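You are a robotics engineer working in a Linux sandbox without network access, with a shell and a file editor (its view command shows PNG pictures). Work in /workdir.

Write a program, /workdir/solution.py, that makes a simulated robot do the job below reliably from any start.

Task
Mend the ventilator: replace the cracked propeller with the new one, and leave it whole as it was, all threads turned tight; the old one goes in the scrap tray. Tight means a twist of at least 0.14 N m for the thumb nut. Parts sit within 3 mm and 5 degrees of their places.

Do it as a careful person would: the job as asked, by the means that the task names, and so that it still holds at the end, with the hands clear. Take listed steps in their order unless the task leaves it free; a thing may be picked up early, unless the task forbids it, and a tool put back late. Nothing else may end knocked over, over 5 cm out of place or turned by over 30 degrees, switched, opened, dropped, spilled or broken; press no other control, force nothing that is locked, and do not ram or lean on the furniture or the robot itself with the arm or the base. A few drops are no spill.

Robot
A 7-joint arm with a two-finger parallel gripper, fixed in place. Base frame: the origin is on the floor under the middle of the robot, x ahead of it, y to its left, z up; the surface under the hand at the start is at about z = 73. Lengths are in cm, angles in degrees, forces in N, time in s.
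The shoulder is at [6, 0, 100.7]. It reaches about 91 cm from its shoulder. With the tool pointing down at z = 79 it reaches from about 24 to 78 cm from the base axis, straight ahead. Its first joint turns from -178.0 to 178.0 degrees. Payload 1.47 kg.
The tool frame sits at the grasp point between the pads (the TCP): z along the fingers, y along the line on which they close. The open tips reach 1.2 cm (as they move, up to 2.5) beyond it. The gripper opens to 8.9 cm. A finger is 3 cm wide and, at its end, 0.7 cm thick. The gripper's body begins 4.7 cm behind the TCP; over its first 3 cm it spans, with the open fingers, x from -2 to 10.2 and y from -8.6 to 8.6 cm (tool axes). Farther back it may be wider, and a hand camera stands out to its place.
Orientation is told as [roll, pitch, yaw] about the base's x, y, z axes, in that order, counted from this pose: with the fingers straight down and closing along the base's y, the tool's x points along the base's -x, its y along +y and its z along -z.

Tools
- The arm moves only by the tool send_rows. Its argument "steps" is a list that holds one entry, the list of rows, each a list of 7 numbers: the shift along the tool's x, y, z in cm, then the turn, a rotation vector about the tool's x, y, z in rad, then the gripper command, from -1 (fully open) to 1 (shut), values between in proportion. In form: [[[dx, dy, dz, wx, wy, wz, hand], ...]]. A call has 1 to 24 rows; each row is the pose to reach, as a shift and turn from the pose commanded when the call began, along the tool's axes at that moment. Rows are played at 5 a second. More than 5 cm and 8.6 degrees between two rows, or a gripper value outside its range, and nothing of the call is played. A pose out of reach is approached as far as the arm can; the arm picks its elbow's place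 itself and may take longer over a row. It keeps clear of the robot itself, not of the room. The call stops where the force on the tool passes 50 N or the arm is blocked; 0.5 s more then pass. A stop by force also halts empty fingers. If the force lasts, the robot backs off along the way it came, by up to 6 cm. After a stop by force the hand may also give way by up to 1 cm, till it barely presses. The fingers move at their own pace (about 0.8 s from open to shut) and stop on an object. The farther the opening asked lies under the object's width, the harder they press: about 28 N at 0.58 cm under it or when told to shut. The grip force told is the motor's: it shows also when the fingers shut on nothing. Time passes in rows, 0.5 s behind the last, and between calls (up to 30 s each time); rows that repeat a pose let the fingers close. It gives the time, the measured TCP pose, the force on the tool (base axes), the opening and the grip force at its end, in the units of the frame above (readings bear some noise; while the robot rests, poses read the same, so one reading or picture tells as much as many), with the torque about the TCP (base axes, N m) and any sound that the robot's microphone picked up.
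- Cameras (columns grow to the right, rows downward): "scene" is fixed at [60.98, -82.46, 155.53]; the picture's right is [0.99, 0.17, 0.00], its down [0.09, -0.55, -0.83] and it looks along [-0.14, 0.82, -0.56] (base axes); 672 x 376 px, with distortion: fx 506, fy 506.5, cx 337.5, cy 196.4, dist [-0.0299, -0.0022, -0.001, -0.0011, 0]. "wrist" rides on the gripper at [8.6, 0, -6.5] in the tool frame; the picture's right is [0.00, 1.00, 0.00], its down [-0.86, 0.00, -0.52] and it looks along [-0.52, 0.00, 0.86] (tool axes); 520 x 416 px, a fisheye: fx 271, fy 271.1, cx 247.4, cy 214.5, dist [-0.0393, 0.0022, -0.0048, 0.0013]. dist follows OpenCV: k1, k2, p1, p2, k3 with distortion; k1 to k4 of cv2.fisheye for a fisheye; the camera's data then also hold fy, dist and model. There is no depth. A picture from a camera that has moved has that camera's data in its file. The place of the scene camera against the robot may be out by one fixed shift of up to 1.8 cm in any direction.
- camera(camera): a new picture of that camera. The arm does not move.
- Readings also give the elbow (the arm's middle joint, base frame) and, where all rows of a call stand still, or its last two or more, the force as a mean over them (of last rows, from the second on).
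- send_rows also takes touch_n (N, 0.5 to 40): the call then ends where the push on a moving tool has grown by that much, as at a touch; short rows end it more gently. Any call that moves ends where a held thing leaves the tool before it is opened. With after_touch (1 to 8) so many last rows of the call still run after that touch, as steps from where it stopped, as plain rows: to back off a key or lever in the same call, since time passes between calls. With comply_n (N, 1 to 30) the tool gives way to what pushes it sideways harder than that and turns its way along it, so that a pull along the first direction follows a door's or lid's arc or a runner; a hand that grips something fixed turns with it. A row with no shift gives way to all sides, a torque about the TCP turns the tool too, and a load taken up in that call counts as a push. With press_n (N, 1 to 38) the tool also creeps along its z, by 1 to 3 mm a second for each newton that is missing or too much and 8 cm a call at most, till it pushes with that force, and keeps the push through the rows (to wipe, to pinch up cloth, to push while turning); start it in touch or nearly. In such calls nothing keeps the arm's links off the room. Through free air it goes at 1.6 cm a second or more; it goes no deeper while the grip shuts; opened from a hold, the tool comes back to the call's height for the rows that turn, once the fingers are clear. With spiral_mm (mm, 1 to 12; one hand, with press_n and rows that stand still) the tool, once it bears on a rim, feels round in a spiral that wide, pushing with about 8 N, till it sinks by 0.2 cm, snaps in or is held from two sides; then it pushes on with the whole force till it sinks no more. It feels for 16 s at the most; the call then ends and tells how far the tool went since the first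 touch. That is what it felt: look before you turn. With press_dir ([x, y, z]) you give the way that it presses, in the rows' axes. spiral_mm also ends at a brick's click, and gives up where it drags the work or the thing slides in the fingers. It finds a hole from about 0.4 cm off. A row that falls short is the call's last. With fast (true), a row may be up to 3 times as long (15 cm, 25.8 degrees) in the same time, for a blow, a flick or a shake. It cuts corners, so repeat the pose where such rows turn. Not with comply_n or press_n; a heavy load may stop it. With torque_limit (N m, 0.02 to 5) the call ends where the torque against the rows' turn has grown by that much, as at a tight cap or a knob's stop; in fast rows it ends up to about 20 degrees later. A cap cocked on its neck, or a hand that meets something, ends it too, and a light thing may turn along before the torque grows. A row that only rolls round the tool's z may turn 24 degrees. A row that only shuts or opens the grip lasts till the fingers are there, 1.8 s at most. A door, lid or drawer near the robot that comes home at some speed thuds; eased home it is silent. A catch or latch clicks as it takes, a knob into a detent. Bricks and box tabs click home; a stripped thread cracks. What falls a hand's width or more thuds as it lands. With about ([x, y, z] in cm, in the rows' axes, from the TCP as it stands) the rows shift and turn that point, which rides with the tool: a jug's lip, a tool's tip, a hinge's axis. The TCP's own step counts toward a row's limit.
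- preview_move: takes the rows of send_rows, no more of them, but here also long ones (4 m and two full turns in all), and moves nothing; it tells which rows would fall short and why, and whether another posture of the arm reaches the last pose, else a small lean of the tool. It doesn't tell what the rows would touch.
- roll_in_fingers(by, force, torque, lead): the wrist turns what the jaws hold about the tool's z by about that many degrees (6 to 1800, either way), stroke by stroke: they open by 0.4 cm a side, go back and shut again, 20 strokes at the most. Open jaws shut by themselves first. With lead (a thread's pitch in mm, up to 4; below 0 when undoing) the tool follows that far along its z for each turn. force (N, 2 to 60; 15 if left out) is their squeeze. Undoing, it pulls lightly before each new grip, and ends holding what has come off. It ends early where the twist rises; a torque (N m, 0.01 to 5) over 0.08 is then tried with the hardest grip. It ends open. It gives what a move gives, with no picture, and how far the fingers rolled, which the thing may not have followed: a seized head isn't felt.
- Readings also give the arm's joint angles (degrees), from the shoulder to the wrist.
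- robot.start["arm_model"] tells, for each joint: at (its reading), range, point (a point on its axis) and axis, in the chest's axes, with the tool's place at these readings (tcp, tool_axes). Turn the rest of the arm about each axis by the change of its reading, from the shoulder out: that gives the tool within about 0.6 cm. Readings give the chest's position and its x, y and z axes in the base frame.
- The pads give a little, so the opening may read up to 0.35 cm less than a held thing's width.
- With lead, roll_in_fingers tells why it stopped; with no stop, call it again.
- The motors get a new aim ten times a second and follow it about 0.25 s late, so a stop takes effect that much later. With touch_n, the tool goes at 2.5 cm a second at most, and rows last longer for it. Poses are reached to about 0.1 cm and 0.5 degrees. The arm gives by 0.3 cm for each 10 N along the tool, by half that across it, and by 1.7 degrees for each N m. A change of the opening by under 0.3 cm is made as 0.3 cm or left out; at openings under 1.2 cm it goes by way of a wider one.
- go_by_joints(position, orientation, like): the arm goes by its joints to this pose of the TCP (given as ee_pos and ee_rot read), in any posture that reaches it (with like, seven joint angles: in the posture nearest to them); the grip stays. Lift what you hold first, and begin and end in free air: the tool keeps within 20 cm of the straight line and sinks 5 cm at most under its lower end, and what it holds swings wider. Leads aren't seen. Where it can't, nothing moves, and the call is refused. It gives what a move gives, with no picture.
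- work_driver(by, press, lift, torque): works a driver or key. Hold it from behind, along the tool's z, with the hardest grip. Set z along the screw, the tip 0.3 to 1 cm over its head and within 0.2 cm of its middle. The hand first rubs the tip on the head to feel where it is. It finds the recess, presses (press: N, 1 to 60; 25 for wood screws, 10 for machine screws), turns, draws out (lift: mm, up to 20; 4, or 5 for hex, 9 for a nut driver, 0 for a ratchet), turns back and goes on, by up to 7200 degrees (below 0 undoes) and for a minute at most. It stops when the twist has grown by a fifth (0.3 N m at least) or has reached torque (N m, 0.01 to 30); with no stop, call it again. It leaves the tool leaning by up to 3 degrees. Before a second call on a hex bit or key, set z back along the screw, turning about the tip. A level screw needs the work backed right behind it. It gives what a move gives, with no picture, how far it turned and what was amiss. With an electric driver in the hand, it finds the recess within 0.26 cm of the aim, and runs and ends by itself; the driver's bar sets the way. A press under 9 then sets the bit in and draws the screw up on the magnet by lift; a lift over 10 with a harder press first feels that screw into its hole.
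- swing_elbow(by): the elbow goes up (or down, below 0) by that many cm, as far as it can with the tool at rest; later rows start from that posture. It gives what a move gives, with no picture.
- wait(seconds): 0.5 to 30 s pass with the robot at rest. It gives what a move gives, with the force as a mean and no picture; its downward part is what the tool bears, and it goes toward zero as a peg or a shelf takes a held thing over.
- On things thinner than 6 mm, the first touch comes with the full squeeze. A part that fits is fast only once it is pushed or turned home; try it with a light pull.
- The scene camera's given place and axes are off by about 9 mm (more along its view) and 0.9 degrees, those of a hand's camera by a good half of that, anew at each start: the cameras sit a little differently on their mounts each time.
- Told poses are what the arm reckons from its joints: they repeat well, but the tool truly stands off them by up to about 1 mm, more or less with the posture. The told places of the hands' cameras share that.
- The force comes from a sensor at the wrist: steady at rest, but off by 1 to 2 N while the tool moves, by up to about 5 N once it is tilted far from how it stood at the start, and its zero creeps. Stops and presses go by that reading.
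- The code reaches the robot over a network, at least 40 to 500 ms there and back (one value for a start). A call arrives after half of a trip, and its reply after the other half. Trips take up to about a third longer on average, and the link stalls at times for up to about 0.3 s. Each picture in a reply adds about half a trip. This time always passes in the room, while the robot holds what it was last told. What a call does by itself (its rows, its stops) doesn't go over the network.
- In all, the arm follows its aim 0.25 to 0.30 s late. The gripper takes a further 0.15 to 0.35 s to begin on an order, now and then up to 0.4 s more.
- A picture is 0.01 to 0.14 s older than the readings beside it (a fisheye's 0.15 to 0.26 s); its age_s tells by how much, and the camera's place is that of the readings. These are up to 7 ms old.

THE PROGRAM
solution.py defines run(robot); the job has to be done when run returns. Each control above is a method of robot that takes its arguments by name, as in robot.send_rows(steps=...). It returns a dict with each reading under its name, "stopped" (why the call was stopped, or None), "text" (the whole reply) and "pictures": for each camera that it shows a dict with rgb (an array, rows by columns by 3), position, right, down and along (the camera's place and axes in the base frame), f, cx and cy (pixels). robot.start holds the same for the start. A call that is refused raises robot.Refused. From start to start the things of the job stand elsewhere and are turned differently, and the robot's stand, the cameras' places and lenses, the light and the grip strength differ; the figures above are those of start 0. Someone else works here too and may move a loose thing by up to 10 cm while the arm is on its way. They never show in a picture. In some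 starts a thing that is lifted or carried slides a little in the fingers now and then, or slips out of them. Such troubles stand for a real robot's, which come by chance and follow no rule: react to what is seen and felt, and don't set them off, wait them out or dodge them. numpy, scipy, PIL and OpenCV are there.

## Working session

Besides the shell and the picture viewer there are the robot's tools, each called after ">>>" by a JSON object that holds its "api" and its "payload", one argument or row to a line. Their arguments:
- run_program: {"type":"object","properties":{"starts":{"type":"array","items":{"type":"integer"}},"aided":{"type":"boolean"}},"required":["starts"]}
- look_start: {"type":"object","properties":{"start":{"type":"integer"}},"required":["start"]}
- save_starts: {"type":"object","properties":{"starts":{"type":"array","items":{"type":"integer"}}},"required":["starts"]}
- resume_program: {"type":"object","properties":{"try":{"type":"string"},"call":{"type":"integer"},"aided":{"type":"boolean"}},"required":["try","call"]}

Start 0 reads:
time: 0.0
ee_pos: [37.41, 11.56, 111.7]
ee_rot: [-0.1, 0.1, 0.0]
contact_force: [0.0, -0.1, 0.0]
ft_torque: [0.02, 0.0, 0.01]
finger_gap: 8.88
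grip_force: 0.0
joint angles: [68.8, -34.2, -33.0, 116.8, -17.9, 92.9, -140.3]
elbow: [4.01, -13.01, 127.4]
chest position: [-0.0, -0.0, 100.7]
chest axes: [[1.0, 0.0002, 0.0], [-0.0002, 1.0, 0.0], [0.0, 0.0, 1.0]]
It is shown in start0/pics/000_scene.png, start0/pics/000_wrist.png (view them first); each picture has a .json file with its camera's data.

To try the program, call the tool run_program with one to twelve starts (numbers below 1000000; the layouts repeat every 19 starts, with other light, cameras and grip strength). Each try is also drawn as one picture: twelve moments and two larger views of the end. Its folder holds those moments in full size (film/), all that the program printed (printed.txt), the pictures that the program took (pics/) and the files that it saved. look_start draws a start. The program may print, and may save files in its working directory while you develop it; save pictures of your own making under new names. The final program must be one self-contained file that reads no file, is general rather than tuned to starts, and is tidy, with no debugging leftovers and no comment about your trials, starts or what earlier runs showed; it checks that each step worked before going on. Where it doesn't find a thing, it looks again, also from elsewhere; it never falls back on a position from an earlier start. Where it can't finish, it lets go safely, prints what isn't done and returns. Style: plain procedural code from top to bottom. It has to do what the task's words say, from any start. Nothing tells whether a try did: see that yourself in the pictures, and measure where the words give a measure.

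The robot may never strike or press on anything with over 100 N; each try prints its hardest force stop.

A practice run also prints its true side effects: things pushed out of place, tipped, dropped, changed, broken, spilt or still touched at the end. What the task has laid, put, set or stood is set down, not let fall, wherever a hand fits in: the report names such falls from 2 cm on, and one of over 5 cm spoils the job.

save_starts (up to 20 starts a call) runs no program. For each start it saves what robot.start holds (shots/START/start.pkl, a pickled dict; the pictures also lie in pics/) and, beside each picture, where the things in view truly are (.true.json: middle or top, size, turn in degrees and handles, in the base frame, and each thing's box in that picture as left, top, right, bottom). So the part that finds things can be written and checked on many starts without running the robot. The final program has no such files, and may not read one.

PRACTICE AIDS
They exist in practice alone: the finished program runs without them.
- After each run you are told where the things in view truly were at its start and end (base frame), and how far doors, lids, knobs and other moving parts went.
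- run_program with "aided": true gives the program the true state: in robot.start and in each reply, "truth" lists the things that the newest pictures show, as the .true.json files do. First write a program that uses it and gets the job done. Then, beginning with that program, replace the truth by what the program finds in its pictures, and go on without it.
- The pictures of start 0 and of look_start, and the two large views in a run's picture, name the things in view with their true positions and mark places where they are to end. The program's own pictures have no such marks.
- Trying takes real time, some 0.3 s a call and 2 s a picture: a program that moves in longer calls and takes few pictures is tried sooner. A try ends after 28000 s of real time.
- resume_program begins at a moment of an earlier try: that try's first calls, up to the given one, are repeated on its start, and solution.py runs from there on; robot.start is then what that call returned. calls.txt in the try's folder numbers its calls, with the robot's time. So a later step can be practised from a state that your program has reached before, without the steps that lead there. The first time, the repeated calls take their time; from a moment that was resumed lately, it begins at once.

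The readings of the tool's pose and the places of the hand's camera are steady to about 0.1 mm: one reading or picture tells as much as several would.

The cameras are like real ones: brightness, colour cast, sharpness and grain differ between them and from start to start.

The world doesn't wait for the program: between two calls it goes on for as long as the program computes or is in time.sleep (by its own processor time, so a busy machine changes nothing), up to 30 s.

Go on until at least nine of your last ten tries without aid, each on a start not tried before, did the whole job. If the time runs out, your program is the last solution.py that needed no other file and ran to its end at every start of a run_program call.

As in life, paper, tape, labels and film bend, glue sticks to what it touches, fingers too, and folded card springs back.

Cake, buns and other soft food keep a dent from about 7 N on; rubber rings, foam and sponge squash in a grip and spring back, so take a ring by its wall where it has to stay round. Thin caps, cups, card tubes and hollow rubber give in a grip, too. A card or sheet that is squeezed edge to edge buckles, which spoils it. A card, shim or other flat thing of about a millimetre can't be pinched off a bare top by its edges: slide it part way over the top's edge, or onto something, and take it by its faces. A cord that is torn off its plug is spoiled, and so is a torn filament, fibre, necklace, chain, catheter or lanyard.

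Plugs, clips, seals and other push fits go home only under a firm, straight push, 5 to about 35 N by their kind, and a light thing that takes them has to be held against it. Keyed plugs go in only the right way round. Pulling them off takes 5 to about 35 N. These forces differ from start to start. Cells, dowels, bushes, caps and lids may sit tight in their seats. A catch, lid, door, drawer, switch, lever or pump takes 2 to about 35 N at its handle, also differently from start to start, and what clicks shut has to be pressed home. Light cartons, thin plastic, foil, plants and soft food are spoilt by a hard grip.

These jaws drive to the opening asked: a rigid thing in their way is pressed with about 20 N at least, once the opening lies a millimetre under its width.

```bash
cd /workdir; ls -laR . | head -50; cat start0/pics/*.json; nproc; python3 -c "import cv2, scipy, numpy; print(cv2.__version__, scipy.__version__, numpy.__version__)"
```

```text
.:
total 16
drwxr-xr-x  4 agent agent 4096 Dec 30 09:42 .
drwxr-xr-x 22 root  root  4096 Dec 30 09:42 ..
drwxr-xr-x  2 agent agent 4096 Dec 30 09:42 pics
drwxr-xr-x  3 agent agent 4096 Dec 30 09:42 start0

./pics:
total 8
drwxr-xr-x 2 agent agent 4096 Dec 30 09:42 .
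drwxr-xr-x 4 agent agent 4096 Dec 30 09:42 ..

./start0:
total 12
drwxr-xr-x 3 agent agent 4096 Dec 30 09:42 .
drwxr-xr-x 4 agent agent 4096 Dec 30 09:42 ..
drwxr-xr-x 2 agent agent 4096 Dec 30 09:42 pics

./start0/pics:
total 708
drwxr-xr-x 2 agent agent   4096 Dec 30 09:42 .
drwxr-xr-x 3 agent agent   4096 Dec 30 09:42 ..
-rw-r--r-- 1 agent agent    276 Jan  1  1970 000_scene.json
-rw-r--r-- 1 agent agent 401279 Jan  1  1970 000_scene.png
-rw-r--r-- 1 agent agent    269 Jan  1  1970 000_wrist.json
-rw-r--r-- 1 agent agent 304773 Jan  1  1970 000_wrist.png
{"position": [60.98, -82.46, 155.53], "right": [0.9859, 0.1671, 0.0], "down": [0.0938, -0.5536, -0.8275], "along": [-0.1383, 0.8159, -0.5614], "f": 506.0, "cx": 337.5, "cy": 196.4, "fy": 506.5, "dist": [-0.0299, -0.0022, -0.001, -0.0011, 0], "model": "radial", "age_s": 0.037}{"position": [28.83, 11.51, 118.15], "right": [-0.0, 1.0, -0.0034], "down": [0.8569, 0.0019, 0.5155], "along": [0.5155, -0.0029, -0.8569], "f": 271.0, "cx": 247.4, "cy": 214.5, "fy": 271.1, "dist": [-0.0393, 0.0022, -0.0048, 0.0013], "model": "fisheye", "age_s": 0.232}2
4.12.0 1.16.1 2.3.5
```

View /workdir/start0/pics/000_scene.png

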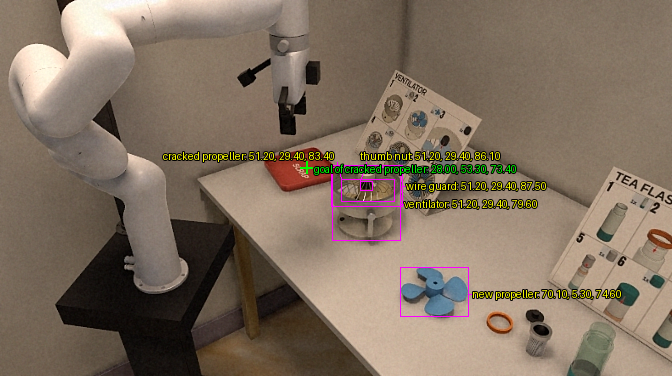

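View /workdir/start0/pics/000_wrist.png

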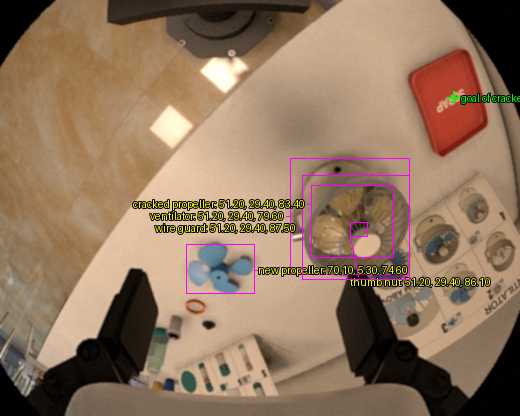

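>>> {"api": "save_starts", "payload": {
  "starts": [0,1,2,3,4,5,6,7,8,9,10,11,12,13,14,15,16,17,18]
}}

```text
shots/0: start.pkl, pics/000_scene.true.json, pics/000_wrist.true.json
shots/1: start.pkl, pics/000_scene.true.json, pics/000_wrist.true.json
shots/2: start.pkl, pics/000_scene.true.json, pics/000_wrist.true.json
shots/3: start.pkl, pics/000_scene.true.json, pics/000_wrist.true.json
shots/4: start.pkl, pics/000_scene.true.json, pics/000_wrist.true.json
shots/5: start.pkl, pics/000_scene.true.json, pics/000_wrist.true.json
shots/6: start.pkl, pics/000_scene.true.json, pics/000_wrist.true.json
shots/7: start.pkl, pics/000_scene.true.json, pics/000_wrist.true.json
shots/8: start.pkl, pics/000_scene.true.json, pics/000_wrist.true.json
shots/9: start.pkl, pics/000_scene.true.json, pics/000_wrist.true.json
shots/10: start.pkl, pics/000_scene.true.json, pics/000_wrist.true.json
shots/11: start.pkl, pics/000_scene.true.json, pics/000_wrist.true.json
shots/12: start.pkl, pics/000_scene.true.json, pics/000_wrist.true.json
shots/13: start.pkl, pics/000_scene.true.json, pics/000_wrist.true.json
shots/14: start.pkl, pics/000_scene.true.json, pics/000_wrist.true.json
shots/15: start.pkl, pics/000_scene.true.json, pics/000_wrist.true.json
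shots/16: start.pkl, pics/000_scene.true.json, pics/000_wrist.true.json
shots/17: start.pkl, pics/000_scene.true.json, pics/000_wrist.true.json
shots/18: start.pkl, pics/000_scene.true.json, pics/000_wrist.true.json
```

```bash
cd /workdir; ls -R shots/0; cat shots/0/pics/000_scene.true.json; echo; cat shots/0/pics/000_wrist.true.json; python3 -c "
import pickle
d=pickle.load(open('shots/0/start.pkl','rb'))
for k,v in d.items():
    if k=='pictures':
        for c,p in v.items(): print(c,{a:(b if a!='rgb' else b.shape) for a,b in p.items()})
    else: print(k,v)
"
```

```text
shots/0:
pics
start.pkl

shots/0/pics:
000_scene.json
000_scene.png
000_scene.true.json
000_wrist.json
000_wrist.png
000_wrist.true.json
{"time_s": 0.0, "things": [{"name": "ventilator", "centre": [51.2, 29.4, 79.6], "size": [21.6, 17.6, 13.3], "yaw": -76.0, "tilt": 0, "foot_top_z": [73.0, 86.3], "box": [332, 167, 400, 240]}, {"name": "new propeller", "centre": [70.1, 5.3, 74.6], "size": [15.3, 15.3, 3.2], "yaw": 91.0, "tilt": 0, "foot_top_z": [73.0, 76.2], "box": [400, 267, 468, 316]}, {"name": "thumb nut", "centre": [51.2, 29.4, 86.1], "size": [3.0, 3.0, 2.1], "yaw": -76.0, "tilt": 0, "foot_top_z": [85.0, 87.1], "box": [360, 181, 372, 190]}, {"name": "wire guard", "centre": [51.2, 29.4, 87.5], "size": [18.4, 18.4, 4.4], "yaw": -76.0, "tilt": 0, "foot_top_z": [85.3, 89.7], "box": [331, 165, 402, 206]}, {"name": "cracked propeller", "centre": [51.2, 29.4, 83.4], "size": [15.3, 15.3, 3.2], "yaw": -76.0, "tilt": 0, "foot_top_z": [81.8, 85.0], "box": [341, 179, 394, 201]}, {"name": "scrap", "top": [28.0, 53.3, 73.4], "size": [18.4, 18.4], "yaw": -55.0}]}
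{"time_s": 0.0, "things": [{"name": "ventilator", "centre": [51.2, 29.4, 79.6], "size": [21.6, 17.6, 13.3], "yaw": -76.0, "tilt": 0, "foot_top_z": [73.0, 86.3], "box": [290, 158, 409, 274]}, {"name": "new propeller", "centre": [70.1, 5.3, 74.6], "size": [15.3, 15.3, 3.2], "yaw": 91.0, "tilt": 0, "foot_top_z": [73.0, 76.2], "box": [186, 244, 254, 293]}, {"name": "thumb nut", "centre": [51.2, 29.4, 86.1], "size": [3.0, 3.0, 2.1], "yaw": -76.0, "tilt": 0, "foot_top_z": [85.0, 87.1], "box": [350, 222, 367, 236]}, {"name": "wire guard", "centre": [51.2, 29.4, 87.5], "size": [18.4, 18.4, 4.4], "yaw": -76.0, "tilt": 0, "foot_top_z": [85.3, 89.7], "box": [302, 175, 409, 279]}, {"name": "cracked propeller", "centre": [51.2, 29.4, 83.4], "size": [15.3, 15.3, 3.2], "yaw": -76.0, "tilt": 0, "foot_top_z": [81.8, 85.0], "box": [311, 185, 393, 257]}, {"name": "scrap", "top": [28.0, 53.3, 73.4], "size": [18.4, 18.4], "yaw": -55.0}]}stopped None
text time: 0.0
ee_pos: [37.41, 11.56, 111.7]
ee_rot: [-0.1, 0.1, 0.0]
contact_force: [0.0, -0.1, 0.0]
ft_torque: [0.02, 0.0, 0.01]
finger_gap: 8.88
grip_force: 0.0
joint angles: [68.8, -34.2, -33.0, 116.8, -17.9, 92.9, -140.3]
elbow: [4.01, -13.01, 127.4]
chest position: [-0.0, -0.0, 100.7]
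chest axes: [[1.0, 0.0002, 0.0], [-0.0002, 1.0, 0.0], [0.0, 0.0, 1.0]]
time 0.0
ee_pos [37.41, 11.56, 111.7]
ee_rot [-0.1, 0.1, 0.0]
contact_force [0.0, -0.1, 0.0]
ft_torque [0.02, 0.0, 0.01]
finger_gap 8.88
grip_force 0.0
joint angles [68.8, -34.2, -33.0, 116.8, -17.9, 92.9, -140.3]
elbow [4.01, -13.01, 127.4]
chest position [-0.0, -0.0, 100.7]
chest axes [[1.0, 0.0002, 0.0], [-0.0002, 1.0, 0.0], [0.0, 0.0, 1.0]]
scene {'position': array([ 60.98, -82.46, 155.53]), 'right': array([0.9859, 0.1671, 0.    ]), 'down': array([ 0.0938, -0.5536, -0.8275]), 'along': array([-0.1383,  0.8159, -0.5614]), 'f': 506.0, 'cx': 337.5, 'cy': 196.4, 'fy': 506.5, 'dist': array([-0.0299, -0.0022, -0.001 , -0.0011,  0.    ]), 'model': 'radial', 'age_s': 0.037, 'rgb': (376, 672, 3)}
wrist {'position': array([ 28.83,  11.51, 118.15]), 'right': array([-0.    ,  1.    , -0.0034]), 'down': array([0.8569, 0.0019, 0.5155]), 'along': array([ 0.5155, -0.0029, -0.8569]), 'f': 271.0, 'cx': 247.4, 'cy': 214.5, 'fy': 271.1, 'dist': array([-0.0393,  0.0022, -0.0048,  0.0013]), 'model': 'fisheye', 'age_s': 0.232, 'rgb': (416, 520, 3)}
arm_model {'at': [68.76, -34.24, -33.0, 116.81, -17.93, 92.9, -140.33], 'range': [[-175.0, 175.0], [-116.0, 118.0], [-175.0, 175.0], [-3.0, 181.0], [-175.0, 175.0], [-95.0, 178.0], [-175.0, 175.0]], 'point': [[6.0, 0.0, 0.0], [6.0, 0.0, 0.0], [0.03, -15.37, 24.22], [4.01, -13.01, 26.7], [31.6, 6.76, 35.73], [31.6, 6.76, 35.73], [37.44, 11.58, 26.01]], 'axis': [[0.0, 0.0, 1.0], [-0.9321, 0.3623, 0.0], [-0.2038, -0.5245, 0.8267], [-0.6187, 0.7234, 0.3064], [0.7691, 0.6372, 0.0484], [-0.6379, 0.7701, -0.0012], [-0.001, -0.0023, -1.0]], 'slides': [False, False, False, False, False, False, False], 'tcp': [37.42, 11.55, 11.03], 'tool_axes': [[-1.0, 0.0005, 0.001], [0.0005, 1.0, -0.0023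], [-0.001, -0.0023, -1.0]]}
```

```bash
cd /workdir; python3 -c "
import pickle,json
for s in range(19):
    d=pickle.load(open(f'shots/{s}/start.pkl','rb'))
    t=json.load(open(f'shots/{s}/pics/000_scene.true.json'))['things']
    t2=json.load(open(f'shots/{s}/pics/000_wrist.true.json'))['things']
    print(s,d['ee_pos'],d['ee_rot'],d['chest position'],d['pictures']['scene']['position'], d['pictures']['wrist']['rgb'].shape, d['pictures']['wrist']['f'],len(t),len(t2))
    seen=set()
    for x in t+t2:
        if x['name'] in seen: continue
        seen.add(x['name'])
        print('    ',x['name'],x.get('centre',x.get('top')),x['size'],x['yaw'],x.get('foot_top_z'))
"
python3 -c "
import cv2,numpy as np
for n,(a,b) in enumerate([(0,6),(6,12),(12,18)]):
    ims=[cv2.imread(f'/workdir/shots/{s}/pics/000_scene.png') for s in range(a,b)]
    cv2.imwrite(f'/workdir/pics/sc{n}.png',np.vstack([np.hstack(ims[i:i+2]) for i in (0,2,4)]))
    ims=[cv2.imread(f'/workdir/shots/{s}/pics/000_wrist.png') for s in range(a,b)]
    cv2.imwrite(f'/workdir/pics/wr{n}.png',np.vstack([np.hstack(ims[i:i+3]) for i in (0,3)]))
"
```

```text
0 [37.41, 11.56, 111.7] [-0.1, 0.1, 0.0] [-0.0, -0.0, 100.7] [ 60.98 -82.46 155.53] (416, 520, 3) 271.0 6 6
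     ventilator [51.2, 29.4, 79.6] [21.6, 17.6, 13.3] -76.0 [73.0, 86.3]
     new propeller [70.1, 5.3, 74.6] [15.3, 15.3, 3.2] 91.0 [73.0, 76.2]
     thumb nut [51.2, 29.4, 86.1] [3.0, 3.0, 2.1] -76.0 [85.0, 87.1]
     wire guard [51.2, 29.4, 87.5] [18.4, 18.4, 4.4] -76.0 [85.3, 89.7]
     cracked propeller [51.2, 29.4, 83.4] [15.3, 15.3, 3.2] -76.0 [81.8, 85.0]
     scrap [28.0, 53.3, 73.4] [18.4, 18.4] -55.0 None
1 [33.92, 25.12, 113.71] [-0.1, 0.0, 0.0] [-0.0, 0.01, 100.7] [ 28.9  -30.91 157.98] (416, 520, 3) 271.0 7 7
     ventilator [50.2, 24.9, 79.6] [21.6, 17.6, 13.3] -47.0 [73.0, 86.3]
     new propeller [76.8, 13.0, 74.6] [15.3, 15.3, 3.2] -132.0 [73.0, 76.2]
     thumb nut [50.2, 24.9, 86.1] [3.0, 3.0, 2.1] -47.0 [85.0, 87.1]
     wire guard [50.2, 24.9, 87.5] [18.4, 18.4, 4.4] -47.0 [85.3, 89.7]
     cracked propeller [50.2, 24.9, 83.4] [15.3, 15.3, 3.2] -47.0 [81.8, 85.0]
     scrap [25.2, 43.2, 73.4] [18.4, 18.4] -42.0 None
     scrap tray [25.2, 43.2, 74.2] [19.0, 19.0, 2.5] -42.0 [73.0, 75.5]
2 [44.04, 13.5, 106.45] [0.0, 0.0, 0.1] [-0.0, 0.0, 100.7] [ 22.41 -53.63 121.45] (416, 520, 3) 271.0 6 6
     ventilator [43.2, 28.9, 79.6] [21.6, 17.6, 13.3] -49.0 [73.0, 86.3]
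     new propeller [68.7, 15.2, 74.6] [15.3, 15.3, 3.2] -94.0 [73.0, 76.2]
     thumb nut [43.2, 28.9, 86.1] [3.0, 3.0, 2.1] -49.0 [85.0, 87.1]
     wire guard [43.2, 28.9, 87.5] [18.4, 18.4, 4.4] -49.0 [85.3, 89.7]
     cracked propeller [43.2, 28.9, 83.4] [15.3, 15.3, 3.2] -49.0 [81.8, 85.0]
     scrap [20.0, 43.8, 73.4] [18.4, 18.4] -52.0 None
3 [44.78, 11.64, 103.45] [0.0, 0.0, 0.0] [-0.01, 0.0, 100.71] [ 39.19 -62.99 226.1 ] (416, 520, 3) 271.0 6 6
     ventilator [53.8, 32.5, 79.6] [21.6, 17.6, 13.3] -40.0 [73.0, 86.3]
     new propeller [66.9, 12.0, 74.6] [15.3, 15.3, 3.2] 20.0 [73.0, 76.2]
     thumb nut [53.8, 32.5, 86.1] [3.0, 3.0, 2.1] -40.0 [85.0, 87.1]
     wire guard [53.8, 32.5, 87.5] [18.4, 18.4, 4.4] -40.0 [85.3, 89.7]
     cracked propeller [53.8, 32.5, 83.4] [15.3, 15.3, 3.2] -40.0 [81.8, 85.0]
     scrap [32.5, 49.3, 73.4] [18.4, 18.4] -12.0 None
4 [37.94, 9.78, 112.81] [0.0, 0.0, -0.1] [0.01, 0.0, 100.69] [ 74.69 -27.7  146.95] (416, 520, 3) 271.0 6 6
     ventilator [47.6, 36.7, 79.6] [21.6, 17.6, 13.3] -71.0 [73.0, 86.3]
     new propeller [68.0, 16.3, 74.6] [15.3, 15.3, 3.2] 124.0 [73.0, 76.2]
     thumb nut [47.6, 36.7, 86.1] [3.0, 3.0, 2.1] -71.0 [85.0, 87.1]
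     wire guard [47.6, 36.7, 87.5] [18.4, 18.4, 4.4] -71.0 [85.3, 89.7]
     cracked propeller [47.6, 36.7, 83.4] [15.3, 15.3, 3.2] -71.0 [81.8, 85.0]
     scrap [23.9, 50.0, 73.4] [18.4, 18.4] -52.0 None
5 [16.2, 39.1, 108.74] [0.0, 0.0, 0.0] [0.01, 0.0, 100.69] [ 53.34 -24.07 160.05] (416, 520, 3) 271.0 7 7
     ventilator [58.1, 41.6, 79.6] [21.6, 17.6, 13.3] -47.0 [73.0, 86.3]
     new propeller [66.8, 8.7, 74.6] [15.3, 15.3, 3.2] -34.0 [73.0, 76.2]
     thumb nut [58.1, 41.6, 86.1] [3.0, 3.0, 2.1] -47.0 [85.0, 87.1]
     wire guard [58.1, 41.6, 87.5] [18.4, 18.4, 4.4] -47.0 [85.3, 89.7]
     cracked propeller [58.1, 41.6, 83.4] [15.3, 15.3, 3.2] -47.0 [81.8, 85.0]
     scrap [28.5, 47.6, 73.4] [18.4, 18.4] -31.0 None
     scrap tray [28.5, 47.6, 74.2] [19.0, 19.0, 2.5] -31.0 [73.0, 75.5]
6 [25.34, 34.66, 108.02] [0.1, 0.0, 0.0] [-0.0, -0.01, 100.7] [ 52.27 -25.85 150.66] (416, 520, 3) 271.0 7 7
     ventilator [52.8, 39.4, 79.6] [21.6, 17.6, 13.3] -41.0 [73.0, 86.3]
     new propeller [67.0, 20.1, 74.6] [15.3, 15.3, 3.2] -141.0 [73.0, 76.2]
     thumb nut [52.8, 39.4, 86.1] [3.0, 3.0, 2.1] -41.0 [85.0, 87.1]
     wire guard [52.8, 39.4, 87.5] [18.4, 18.4, 4.4] -41.0 [85.3, 89.7]
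     cracked propeller [52.8, 39.4, 83.4] [15.3, 15.3, 3.2] -41.0 [81.8, 85.0]
     scrap [30.5, 59.9, 73.4] [18.4, 18.4] -55.0 None
     scrap tray [30.5, 59.9, 74.2] [19.0, 19.0, 2.5] -55.0 [73.0, 75.5]
7 [37.43, 11.52, 112.7] [0.0, -0.1, 0.1] [0.01, -0.01, 100.7] [ 68.95 -41.09 136.85] (416, 520, 3) 271.0 6 6
     ventilator [46.3, 33.2, 79.6] [21.6, 17.6, 13.3] -46.0 [73.0, 86.3]
     new propeller [55.4, 7.8, 74.6] [15.3, 15.3, 3.2] -171.0 [73.0, 76.2]
     thumb nut [46.3, 33.2, 86.1] [3.0, 3.0, 2.1] -46.0 [85.0, 87.1]
     wire guard [46.3, 33.2, 87.5] [18.4, 18.4, 4.4] -46.0 [85.3, 89.7]
     cracked propeller [46.3, 33.2, 83.4] [15.3, 15.3, 3.2] -46.0 [81.8, 85.0]
     scrap [25.7, 47.9, 73.4] [18.4, 18.4] -23.0 None
8 [41.12, 21.19, 105.93] [0.0, 0.0, 0.1] [-0.0, -0.01, 100.69] [ 73.74 -59.92 161.93] (416, 520, 3) 271.0 6 6
     ventilator [55.9, 41.4, 79.6] [21.6, 17.6, 13.3] -43.0 [73.0, 86.3]
     new propeller [69.3, 18.6, 74.6] [15.3, 15.3, 3.2] -164.0 [73.0, 76.2]
     thumb nut [55.9, 41.4, 86.1] [3.0, 3.0, 2.1] -43.0 [85.0, 87.1]
     wire guard [55.9, 41.4, 87.5] [18.4, 18.4, 4.4] -43.0 [85.3, 89.7]
     cracked propeller [55.9, 41.4, 83.4] [15.3, 15.3, 3.2] -43.0 [81.8, 85.0]
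     scrap [32.1, 53.1, 73.4] [18.4, 18.4] -58.0 None
9 [20.71, 31.64, 104.92] [0.0, 0.0, 0.0] [-0.01, 0.0, 100.7] [ 45.94 -29.57 152.88] (416, 520, 3) 271.0 7 7
     ventilator [46.9, 45.2, 79.6] [21.6, 17.6, 13.3] -57.0 [73.0, 86.3]
     new propeller [66.4, 21.3, 74.6] [15.3, 15.3, 3.2] -170.0 [73.0, 76.2]
     thumb nut [46.9, 45.2, 86.1] [3.0, 3.0, 2.1] -57.0 [85.0, 87.1]
     wire guard [46.9, 45.2, 87.5] [18.4, 18.4, 4.4] -57.0 [85.3, 89.7]
     cracked propeller [46.9, 45.2, 83.4] [15.3, 15.3, 3.2] -57.0 [81.8, 85.0]
     scrap [17.6, 57.9, 73.4] [18.4, 18.4] -67.0 None
     scrap tray [17.6, 57.9, 74.2] [19.0, 19.0, 2.5] -67.0 [73.0, 75.5]
10 [28.39, 41.91, 113.49] [0.1, 0.0, 0.0] [-0.01, 0.02, 100.7] [ 78.08 -33.68 140.61] (416, 520, 3) 271.0 7 7
     ventilator [45.2, 29.0, 79.6] [21.6, 17.6, 13.3] -48.0 [73.0, 86.3]
     new propeller [64.5, 12.4, 74.6] [15.3, 15.3, 3.2] 80.0 [73.0, 76.2]
     thumb nut [45.2, 29.0, 86.1] [3.0, 3.0, 2.1] -48.0 [85.0, 87.1]
     wire guard [45.2, 29.0, 87.5] [18.4, 18.4, 4.4] -48.0 [85.3, 89.7]
     cracked propeller [45.2, 29.0, 83.4] [15.3, 15.3, 3.2] -48.0 [81.8, 85.0]
     scrap [23.3, 44.7, 73.4] [18.4, 18.4] -27.0 None
     scrap tray [23.3, 44.7, 74.2] [19.0, 19.0, 2.5] -27.0 [73.0, 75.5]
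11 [6.07, 50.08, 113.73] [0.0, 0.0, 0.0] [-0.0, -0.0, 100.71] [ 63.2  -17.94 149.25] (416, 520, 3) 271.0 6 6
     ventilator [44.5, 49.6, 79.6] [21.6, 17.6, 13.3] -46.0 [73.0, 86.3]
     new propeller [69.0, 28.2, 74.6] [15.3, 15.3, 3.2] 47.0 [73.0, 76.2]
     thumb nut [44.5, 49.6, 86.1] [3.0, 3.0, 2.1] -46.0 [85.0, 87.1]
     wire guard [44.5, 49.6, 87.5] [18.4, 18.4, 4.4] -46.0 [85.3, 89.7]
     cracked propeller [44.5, 49.6, 83.4] [15.3, 15.3, 3.2] -46.0 [81.8, 85.0]
     scrap [23.0, 67.3, 73.4] [18.4, 18.4] -15.0 None
12 [48.97, 6.0, 103.48] [0.1, 0.0, 0.1] [-0.01, -0.0, 100.7] [ 82.79 -30.79 138.83] (416, 520, 3) 271.0 7 7
     ventilator [44.2, 35.0, 79.6] [21.6, 17.6, 13.3] -40.0 [73.0, 86.3]
     new propeller [60.1, 13.1, 74.6] [15.3, 15.3, 3.2] 92.0 [73.0, 76.2]
     thumb nut [44.2, 35.0, 86.1] [3.0, 3.0, 2.1] -40.0 [85.0, 87.1]
     wire guard [44.2, 35.0, 87.5] [18.4, 18.4, 4.4] -40.0 [85.3, 89.7]
     cracked propeller [44.2, 35.0, 83.4] [15.3, 15.3, 3.2] -40.0 [81.8, 85.0]
     scrap [25.5, 52.1, 73.4] [18.4, 18.4] -47.0 None
     seal ring [80.6, 1.4, 73.5] [5.4, 5.4, 1.0] -135.0 [73.0, 74.0]
13 [34.25, 20.82, 113.96] [0.0, 0.0, 0.1] [-0.0, 0.02, 100.69] [ 80.43 -46.03 162.99] (416, 520, 3) 271.0 6 6
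     ventilator [41.8, 44.5, 79.6] [21.6, 17.6, 13.3] -43.0 [73.0, 86.3]
     new propeller [59.4, 26.8, 74.6] [15.3, 15.3, 3.2] 75.0 [73.0, 76.2]
     thumb nut [41.8, 44.5, 86.1] [3.0, 3.0, 2.1] -43.0 [85.0, 87.1]
     wire guard [41.8, 44.5, 87.5] [18.4, 18.4, 4.4] -43.0 [85.3, 89.7]
     cracked propeller [41.8, 44.5, 83.4] [15.3, 15.3, 3.2] -43.0 [81.8, 85.0]
     scrap [24.4, 64.1, 73.4] [18.4, 18.4] -66.0 None
14 [39.52, 15.44, 113.91] [-0.1, 0.0, 0.0] [-0.0, 0.01, 100.69] [ 93.77 -26.52 144.51] (416, 520, 3) 271.0 6 6
     ventilator [46.6, 31.3, 79.6] [21.6, 17.6, 13.3] -24.0 [73.0, 86.3]
     new propeller [68.4, 6.8, 74.6] [15.3, 15.3, 3.2] -139.0 [73.0, 76.2]
     thumb nut [46.6, 31.3, 86.1] [3.0, 3.0, 2.1] -24.0 [85.0, 87.1]
     wire guard [46.6, 31.3, 87.5] [18.4, 18.4, 4.4] -24.0 [85.3, 89.7]
     cracked propeller [46.6, 31.3, 83.4] [15.3, 15.3, 3.2] -24.0 [81.8, 85.0]
     scrap [29.1, 54.5, 73.4] [18.4, 18.4] -49.0 None
15 [38.98, 3.96, 110.8] [0.0, 0.0, 0.0] [-0.02, -0.01, 100.7] [ 57.99 -37.45 137.71] (416, 520, 3) 271.0 6 6
     ventilator [43.9, 36.0, 79.6] [21.6, 17.6, 13.3] -46.0 [73.0, 86.3]
     new propeller [55.3, 11.1, 74.6] [15.3, 15.3, 3.2] -117.0 [73.0, 76.2]
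     thumb nut [43.9, 36.0, 86.1] [3.0, 3.0, 2.1] -46.0 [85.0, 87.1]
     wire guard [43.9, 36.0, 87.5] [18.4, 18.4, 4.4] -46.0 [85.3, 89.7]
     cracked propeller [43.9, 36.0, 83.4] [15.3, 15.3, 3.2] -46.0 [81.8, 85.0]
     scrap [21.9, 46.7, 73.4] [18.4, 18.4] -48.0 None
16 [-1.1, 47.06, 113.48] [0.0, 0.0, 0.0] [0.01, 0.01, 100.7] [ 40.84 -36.73 134.81] (416, 520, 3) 271.0 6 6
     ventilator [38.5, 39.5, 79.6] [21.6, 17.6, 13.3] -57.0 [73.0, 86.3]
     new propeller [52.3, 19.0, 74.6] [15.3, 15.3, 3.2] 126.0 [73.0, 76.2]
     thumb nut [38.5, 39.5, 86.1] [3.0, 3.0, 2.1] -57.0 [85.0, 87.1]
     wire guard [38.5, 39.5, 87.5] [18.4, 18.4, 4.4] -57.0 [85.3, 89.7]
     cracked propeller [38.5, 39.5, 83.4] [15.3, 15.3, 3.2] -57.0 [81.8, 85.0]
     scrap [22.9, 61.0, 73.4] [18.4, 18.4] -46.0 None
17 [9.92, 38.4, 110.72] [0.0, 0.0, 0.0] [0.02, -0.0, 100.71] [ 82.59 -21.68 135.74] (416, 520, 3) 271.0 7 7
     ventilator [52.3, 51.3, 79.6] [21.6, 17.6, 13.3] -31.0 [73.0, 86.3]
     new propeller [74.7, 34.3, 74.6] [15.3, 15.3, 3.2] 88.0 [73.0, 76.2]
     thumb nut [52.3, 51.3, 86.1] [3.0, 3.0, 2.1] -31.0 [85.0, 87.1]
     wire guard [52.3, 51.3, 87.5] [18.4, 18.4, 4.4] -31.0 [85.3, 89.7]
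     cracked propeller [52.3, 51.3, 83.4] [15.3, 15.3, 3.2] -31.0 [81.8, 85.0]
     scrap [23.4, 57.9, 73.4] [18.4, 18.4] -52.0 None
     scrap tray [23.4, 57.9, 74.2] [19.0, 19.0, 2.5] -52.0 [73.0, 75.5]
18 [44.65, 3.62, 113.51] [0.0, 0.0, 0.0] [-0.01, -0.0, 100.71] [ 65.49 -22.67 147.67] (416, 520, 3) 271.0 6 6
     ventilator [54.2, 47.9, 79.6] [21.6, 17.6, 13.3] -33.0 [73.0, 86.3]
     new propeller [69.1, 24.6, 74.6] [15.3, 15.3, 3.2] 38.0 [73.0, 76.2]
     thumb nut [54.2, 47.9, 86.1] [3.0, 3.0, 2.1] -33.0 [85.0, 87.1]
     wire guard [54.2, 47.9, 87.5] [18.4, 18.4, 4.4] -33.0 [85.3, 89.7]
     cracked propeller [54.2, 47.9, 83.4] [15.3, 15.3, 3.2] -33.0 [81.8, 85.0]
     scrap [28.3, 58.9, 73.4] [18.4, 18.4] -64.0 None
```

View /workdir/pics/sc0.png

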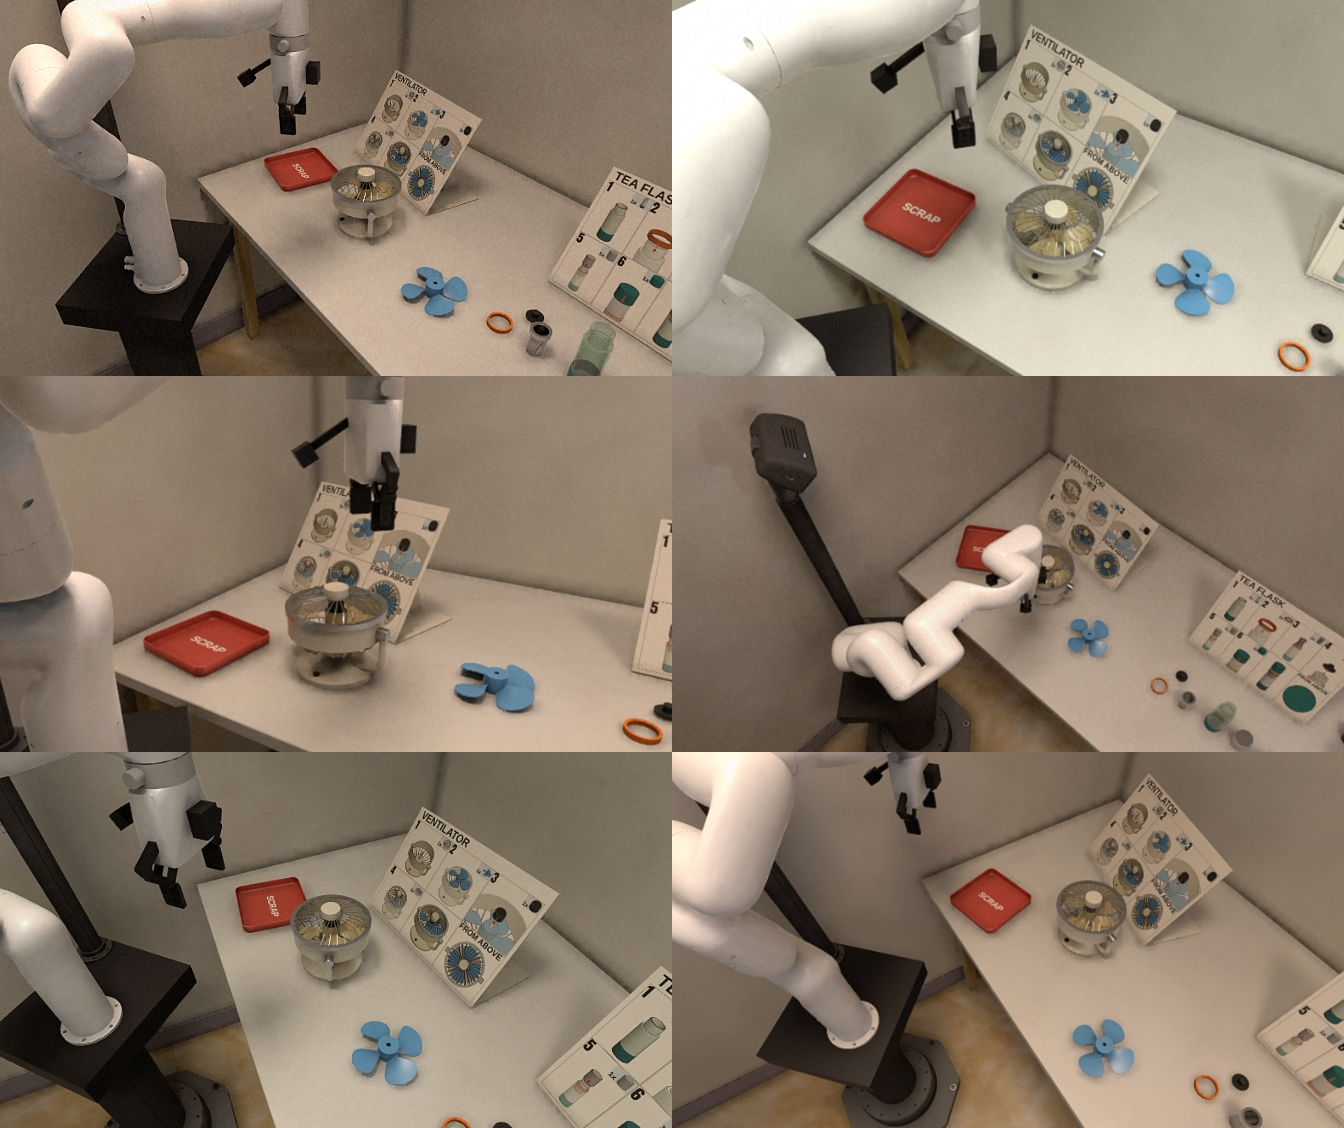

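View /workdir/pics/wr0.png

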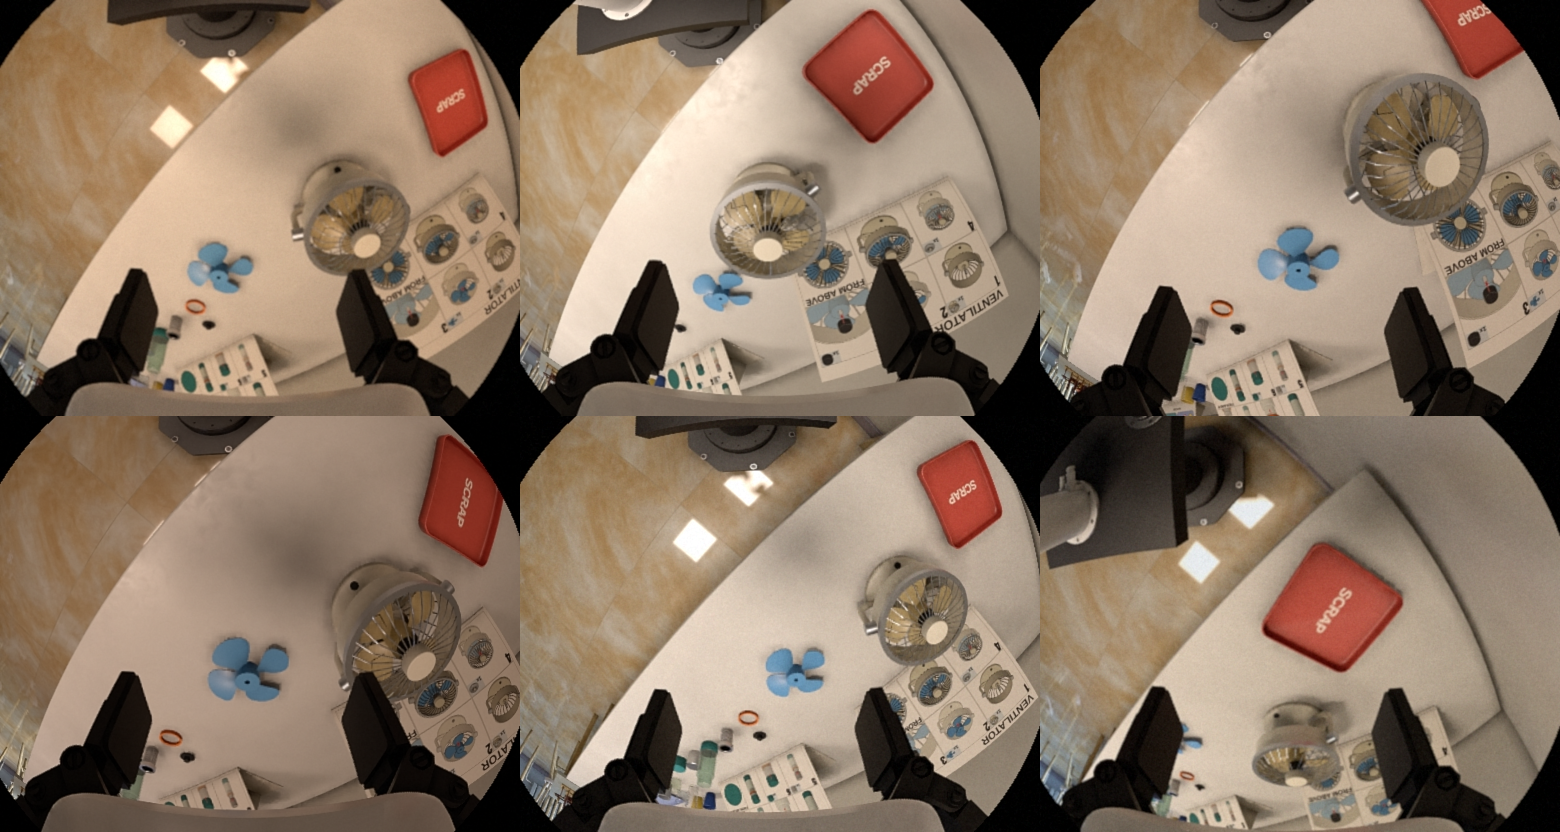

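View /workdir/pics/sc1.png

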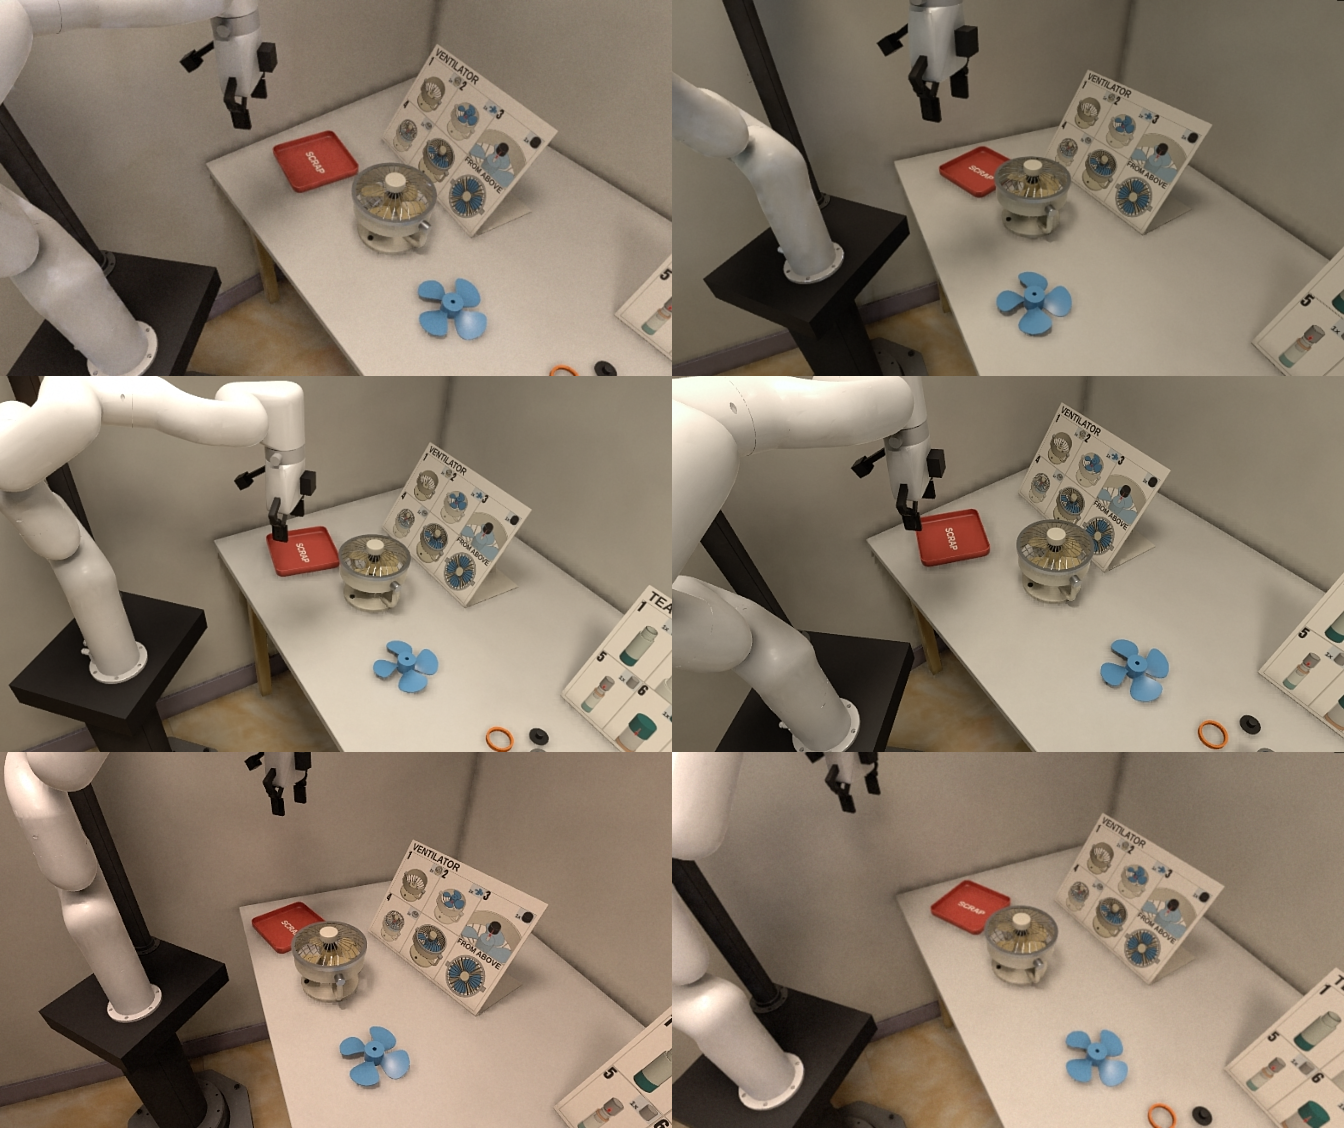

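View /workdir/pics/sc2.png

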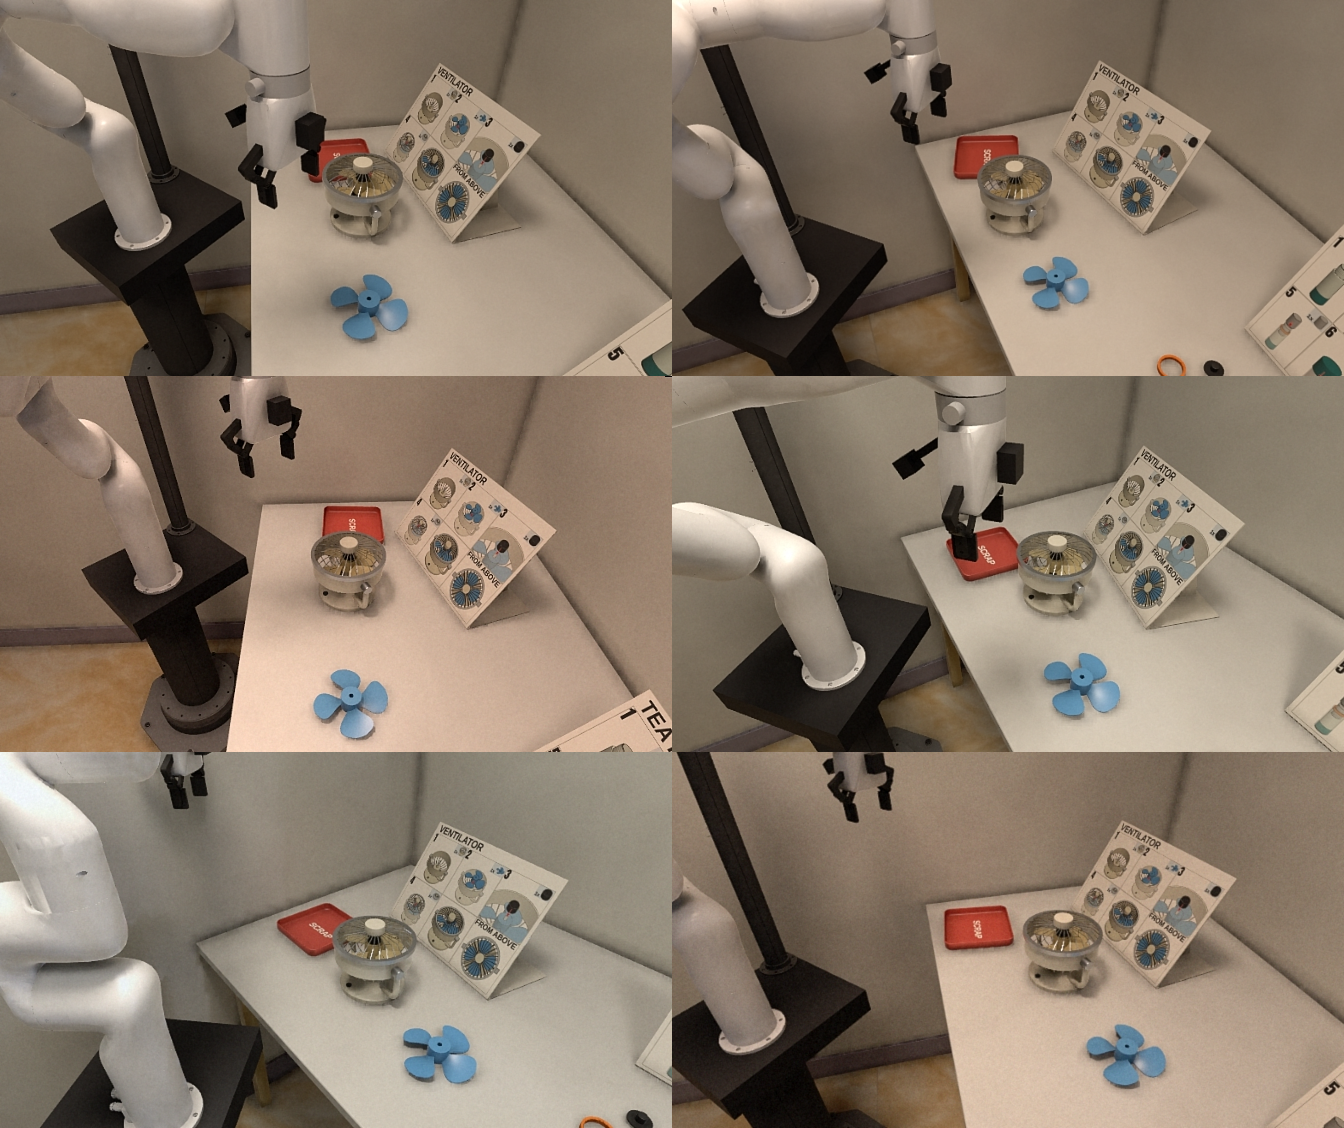

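```bash
mkdir -p /workdir/dev; cd /workdir; cat > dev/base.py <<'EOF'
import numpy as np, cv2
from scipy.spatial.transform import Rotation as Rot
DOWN = np.diag([-1.0, 1.0, -1.0])
S = {}
def rot_of(rpy): return Rot.from_euler("xyz", rpy, degrees=True).as_matrix() @ DOWN
def note(r):
    if "ee_pos" in r:
        S["r"] = r; S["p"] = np.array(r["ee_pos"], float); S["R"] = rot_of(r["ee_rot"])
    return r
def begin(robot):
    S["robot"] = robot; S["hand"] = -1.0; note(robot.start)
def show(tag, r):
    print(tag, "|", r["text"].replace("\n", " | "))
def rows_to(p, R, hand, step=4.0, turn=8.0, n=None):
    d = S["R"].T @ (np.array(p, float) - S["p"]); w = Rot.from_matrix(S["R"].T @ R).as_rotvec()
    n = n or max(1, int(np.ceil(max(np.linalg.norm(d) / step, np.degrees(np.linalg.norm(w)) / turn))))
    return [[*map(float, d * k / n), *map(float, w * k / n), float(hand)] for k in range(1, n + 1)]
def move(p, rpy, step=4.0, turn=8.0, **kw):
    R = rot_of(rpy)
    for _ in range(6):
        rows = rows_to(p, R, S["hand"], step, turn)
        r = note(S["robot"].send_rows(steps=[rows[:24]], **kw))
        if len(rows) <= 24 or r["stopped"]: break
    return r
def grip(gap, n=3):
    S["hand"] = float(np.clip(1 - 2 * gap / 8.9, -1, 1))
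    return note(S["robot"].send_rows(steps=[[[0, 0, 0, 0, 0, 0, S["hand"]]] * n]))
def cam(name="wrist"):
    r = S["robot"].camera(camera=name); return r
def truth(r, name):
    for t in r["truth"]:
        if t["name"] == name: return t
def look_from(campos, target, yaw=None):
    """tool pose with the wrist camera at campos looking at target"""
    d = np.array(target, float) - campos
    if yaw is None: yaw = np.degrees(np.arctan2(d[1], d[0]))
    elev = np.degrees(np.arctan2(np.hypot(d[0], d[1]), -d[2]))
    rpy = [0, -(elev - 31), yaw]
    return np.array(campos) - rot_of(rpy) @ [8.6, 0, -6.5], rpy
EOF
python3 - <<'EOF'
import pickle, numpy as np, cv2
d=pickle.load(open('/workdir/shots/0/start.pkl','rb'))
p=d['pictures']['scene']
def ray(u,v):
    return p['right']*(u-p['cx'])/p['f']+p['down']*(v-p['cy'])/p['fy']+p['along']
def hit(u,v,z):
    r=ray(u,v); return p['position']+r*(z-p['position'][2])/r[2]
print(hit(427,215,73),hit(355,160,73))
for z in (95,100,105): print(hit(395,70,z),hit(481,120,z))
print(hit(200,177,73),hit(385,376,73),hit(368,123,73))
EOF
```

```text
[66.49253583 32.6111108  73.        ] [42.73809077 59.18618756 73.        ]
[52.50762885 83.5008458  95.        ] [78.608711   48.80878975 95.        ]
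[ 53.20747778  69.79187125 100.        ] [ 77.15251482  37.96550627 100.        ]
[ 53.90732671  56.08289671 105.        ] [ 75.69631863  27.1222228  105.        ]
[-2.8684064  40.88922493 73.        ] [ 59.77418312 -21.12561182  73.        ] [43.69447297 86.94331409 73.        ]
```

```bash
cd /workdir; cat > dev/e1.py <<'EOF'
def run(robot):
    begin(robot)
    v = np.array(truth(robot.start, "ventilator")["centre"])
    n = np.array(truth(robot.start, "new propeller")["centre"])
    for c, t in [((40, 33, 105), (59, 48, 88)), ((42,42,102),(55,55,90)), ((52,29,104),(66,41,90))]:
        p, rpy = look_from(np.array(c, float), t)
        print(p, rpy)
        p[2] = max(p[2], 96)
        show("m", move(p, rpy)); robot.wait(seconds=0.5); r = cam(); print(r.keys())
    show("m", move([v[0], v[1], 104], [0, 0, 30])); cam()
    show("m", move([v[0], v[1], 94], [0, 0, 30])); cam()
    show("m", move([v[0], v[1], 94], [0, 0, -30])); cam()
    show("m", move([v[0], v[1], 104], [0, 0, 0]))
    show("m", move([n[0], n[1], 104], [0, 0, 0]))
    show("m", move([n[0], n[1], 88], [0, 0, 0])); cam()
    show("m", move([n[0], n[1], 80], [0, 0, 0])); cam()
    show("m", move([n[0], n[1], 104], [0, 0, 0]))
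EOF
cat dev/base.py dev/e1.py > solution.py
```

```text
(no output)
```

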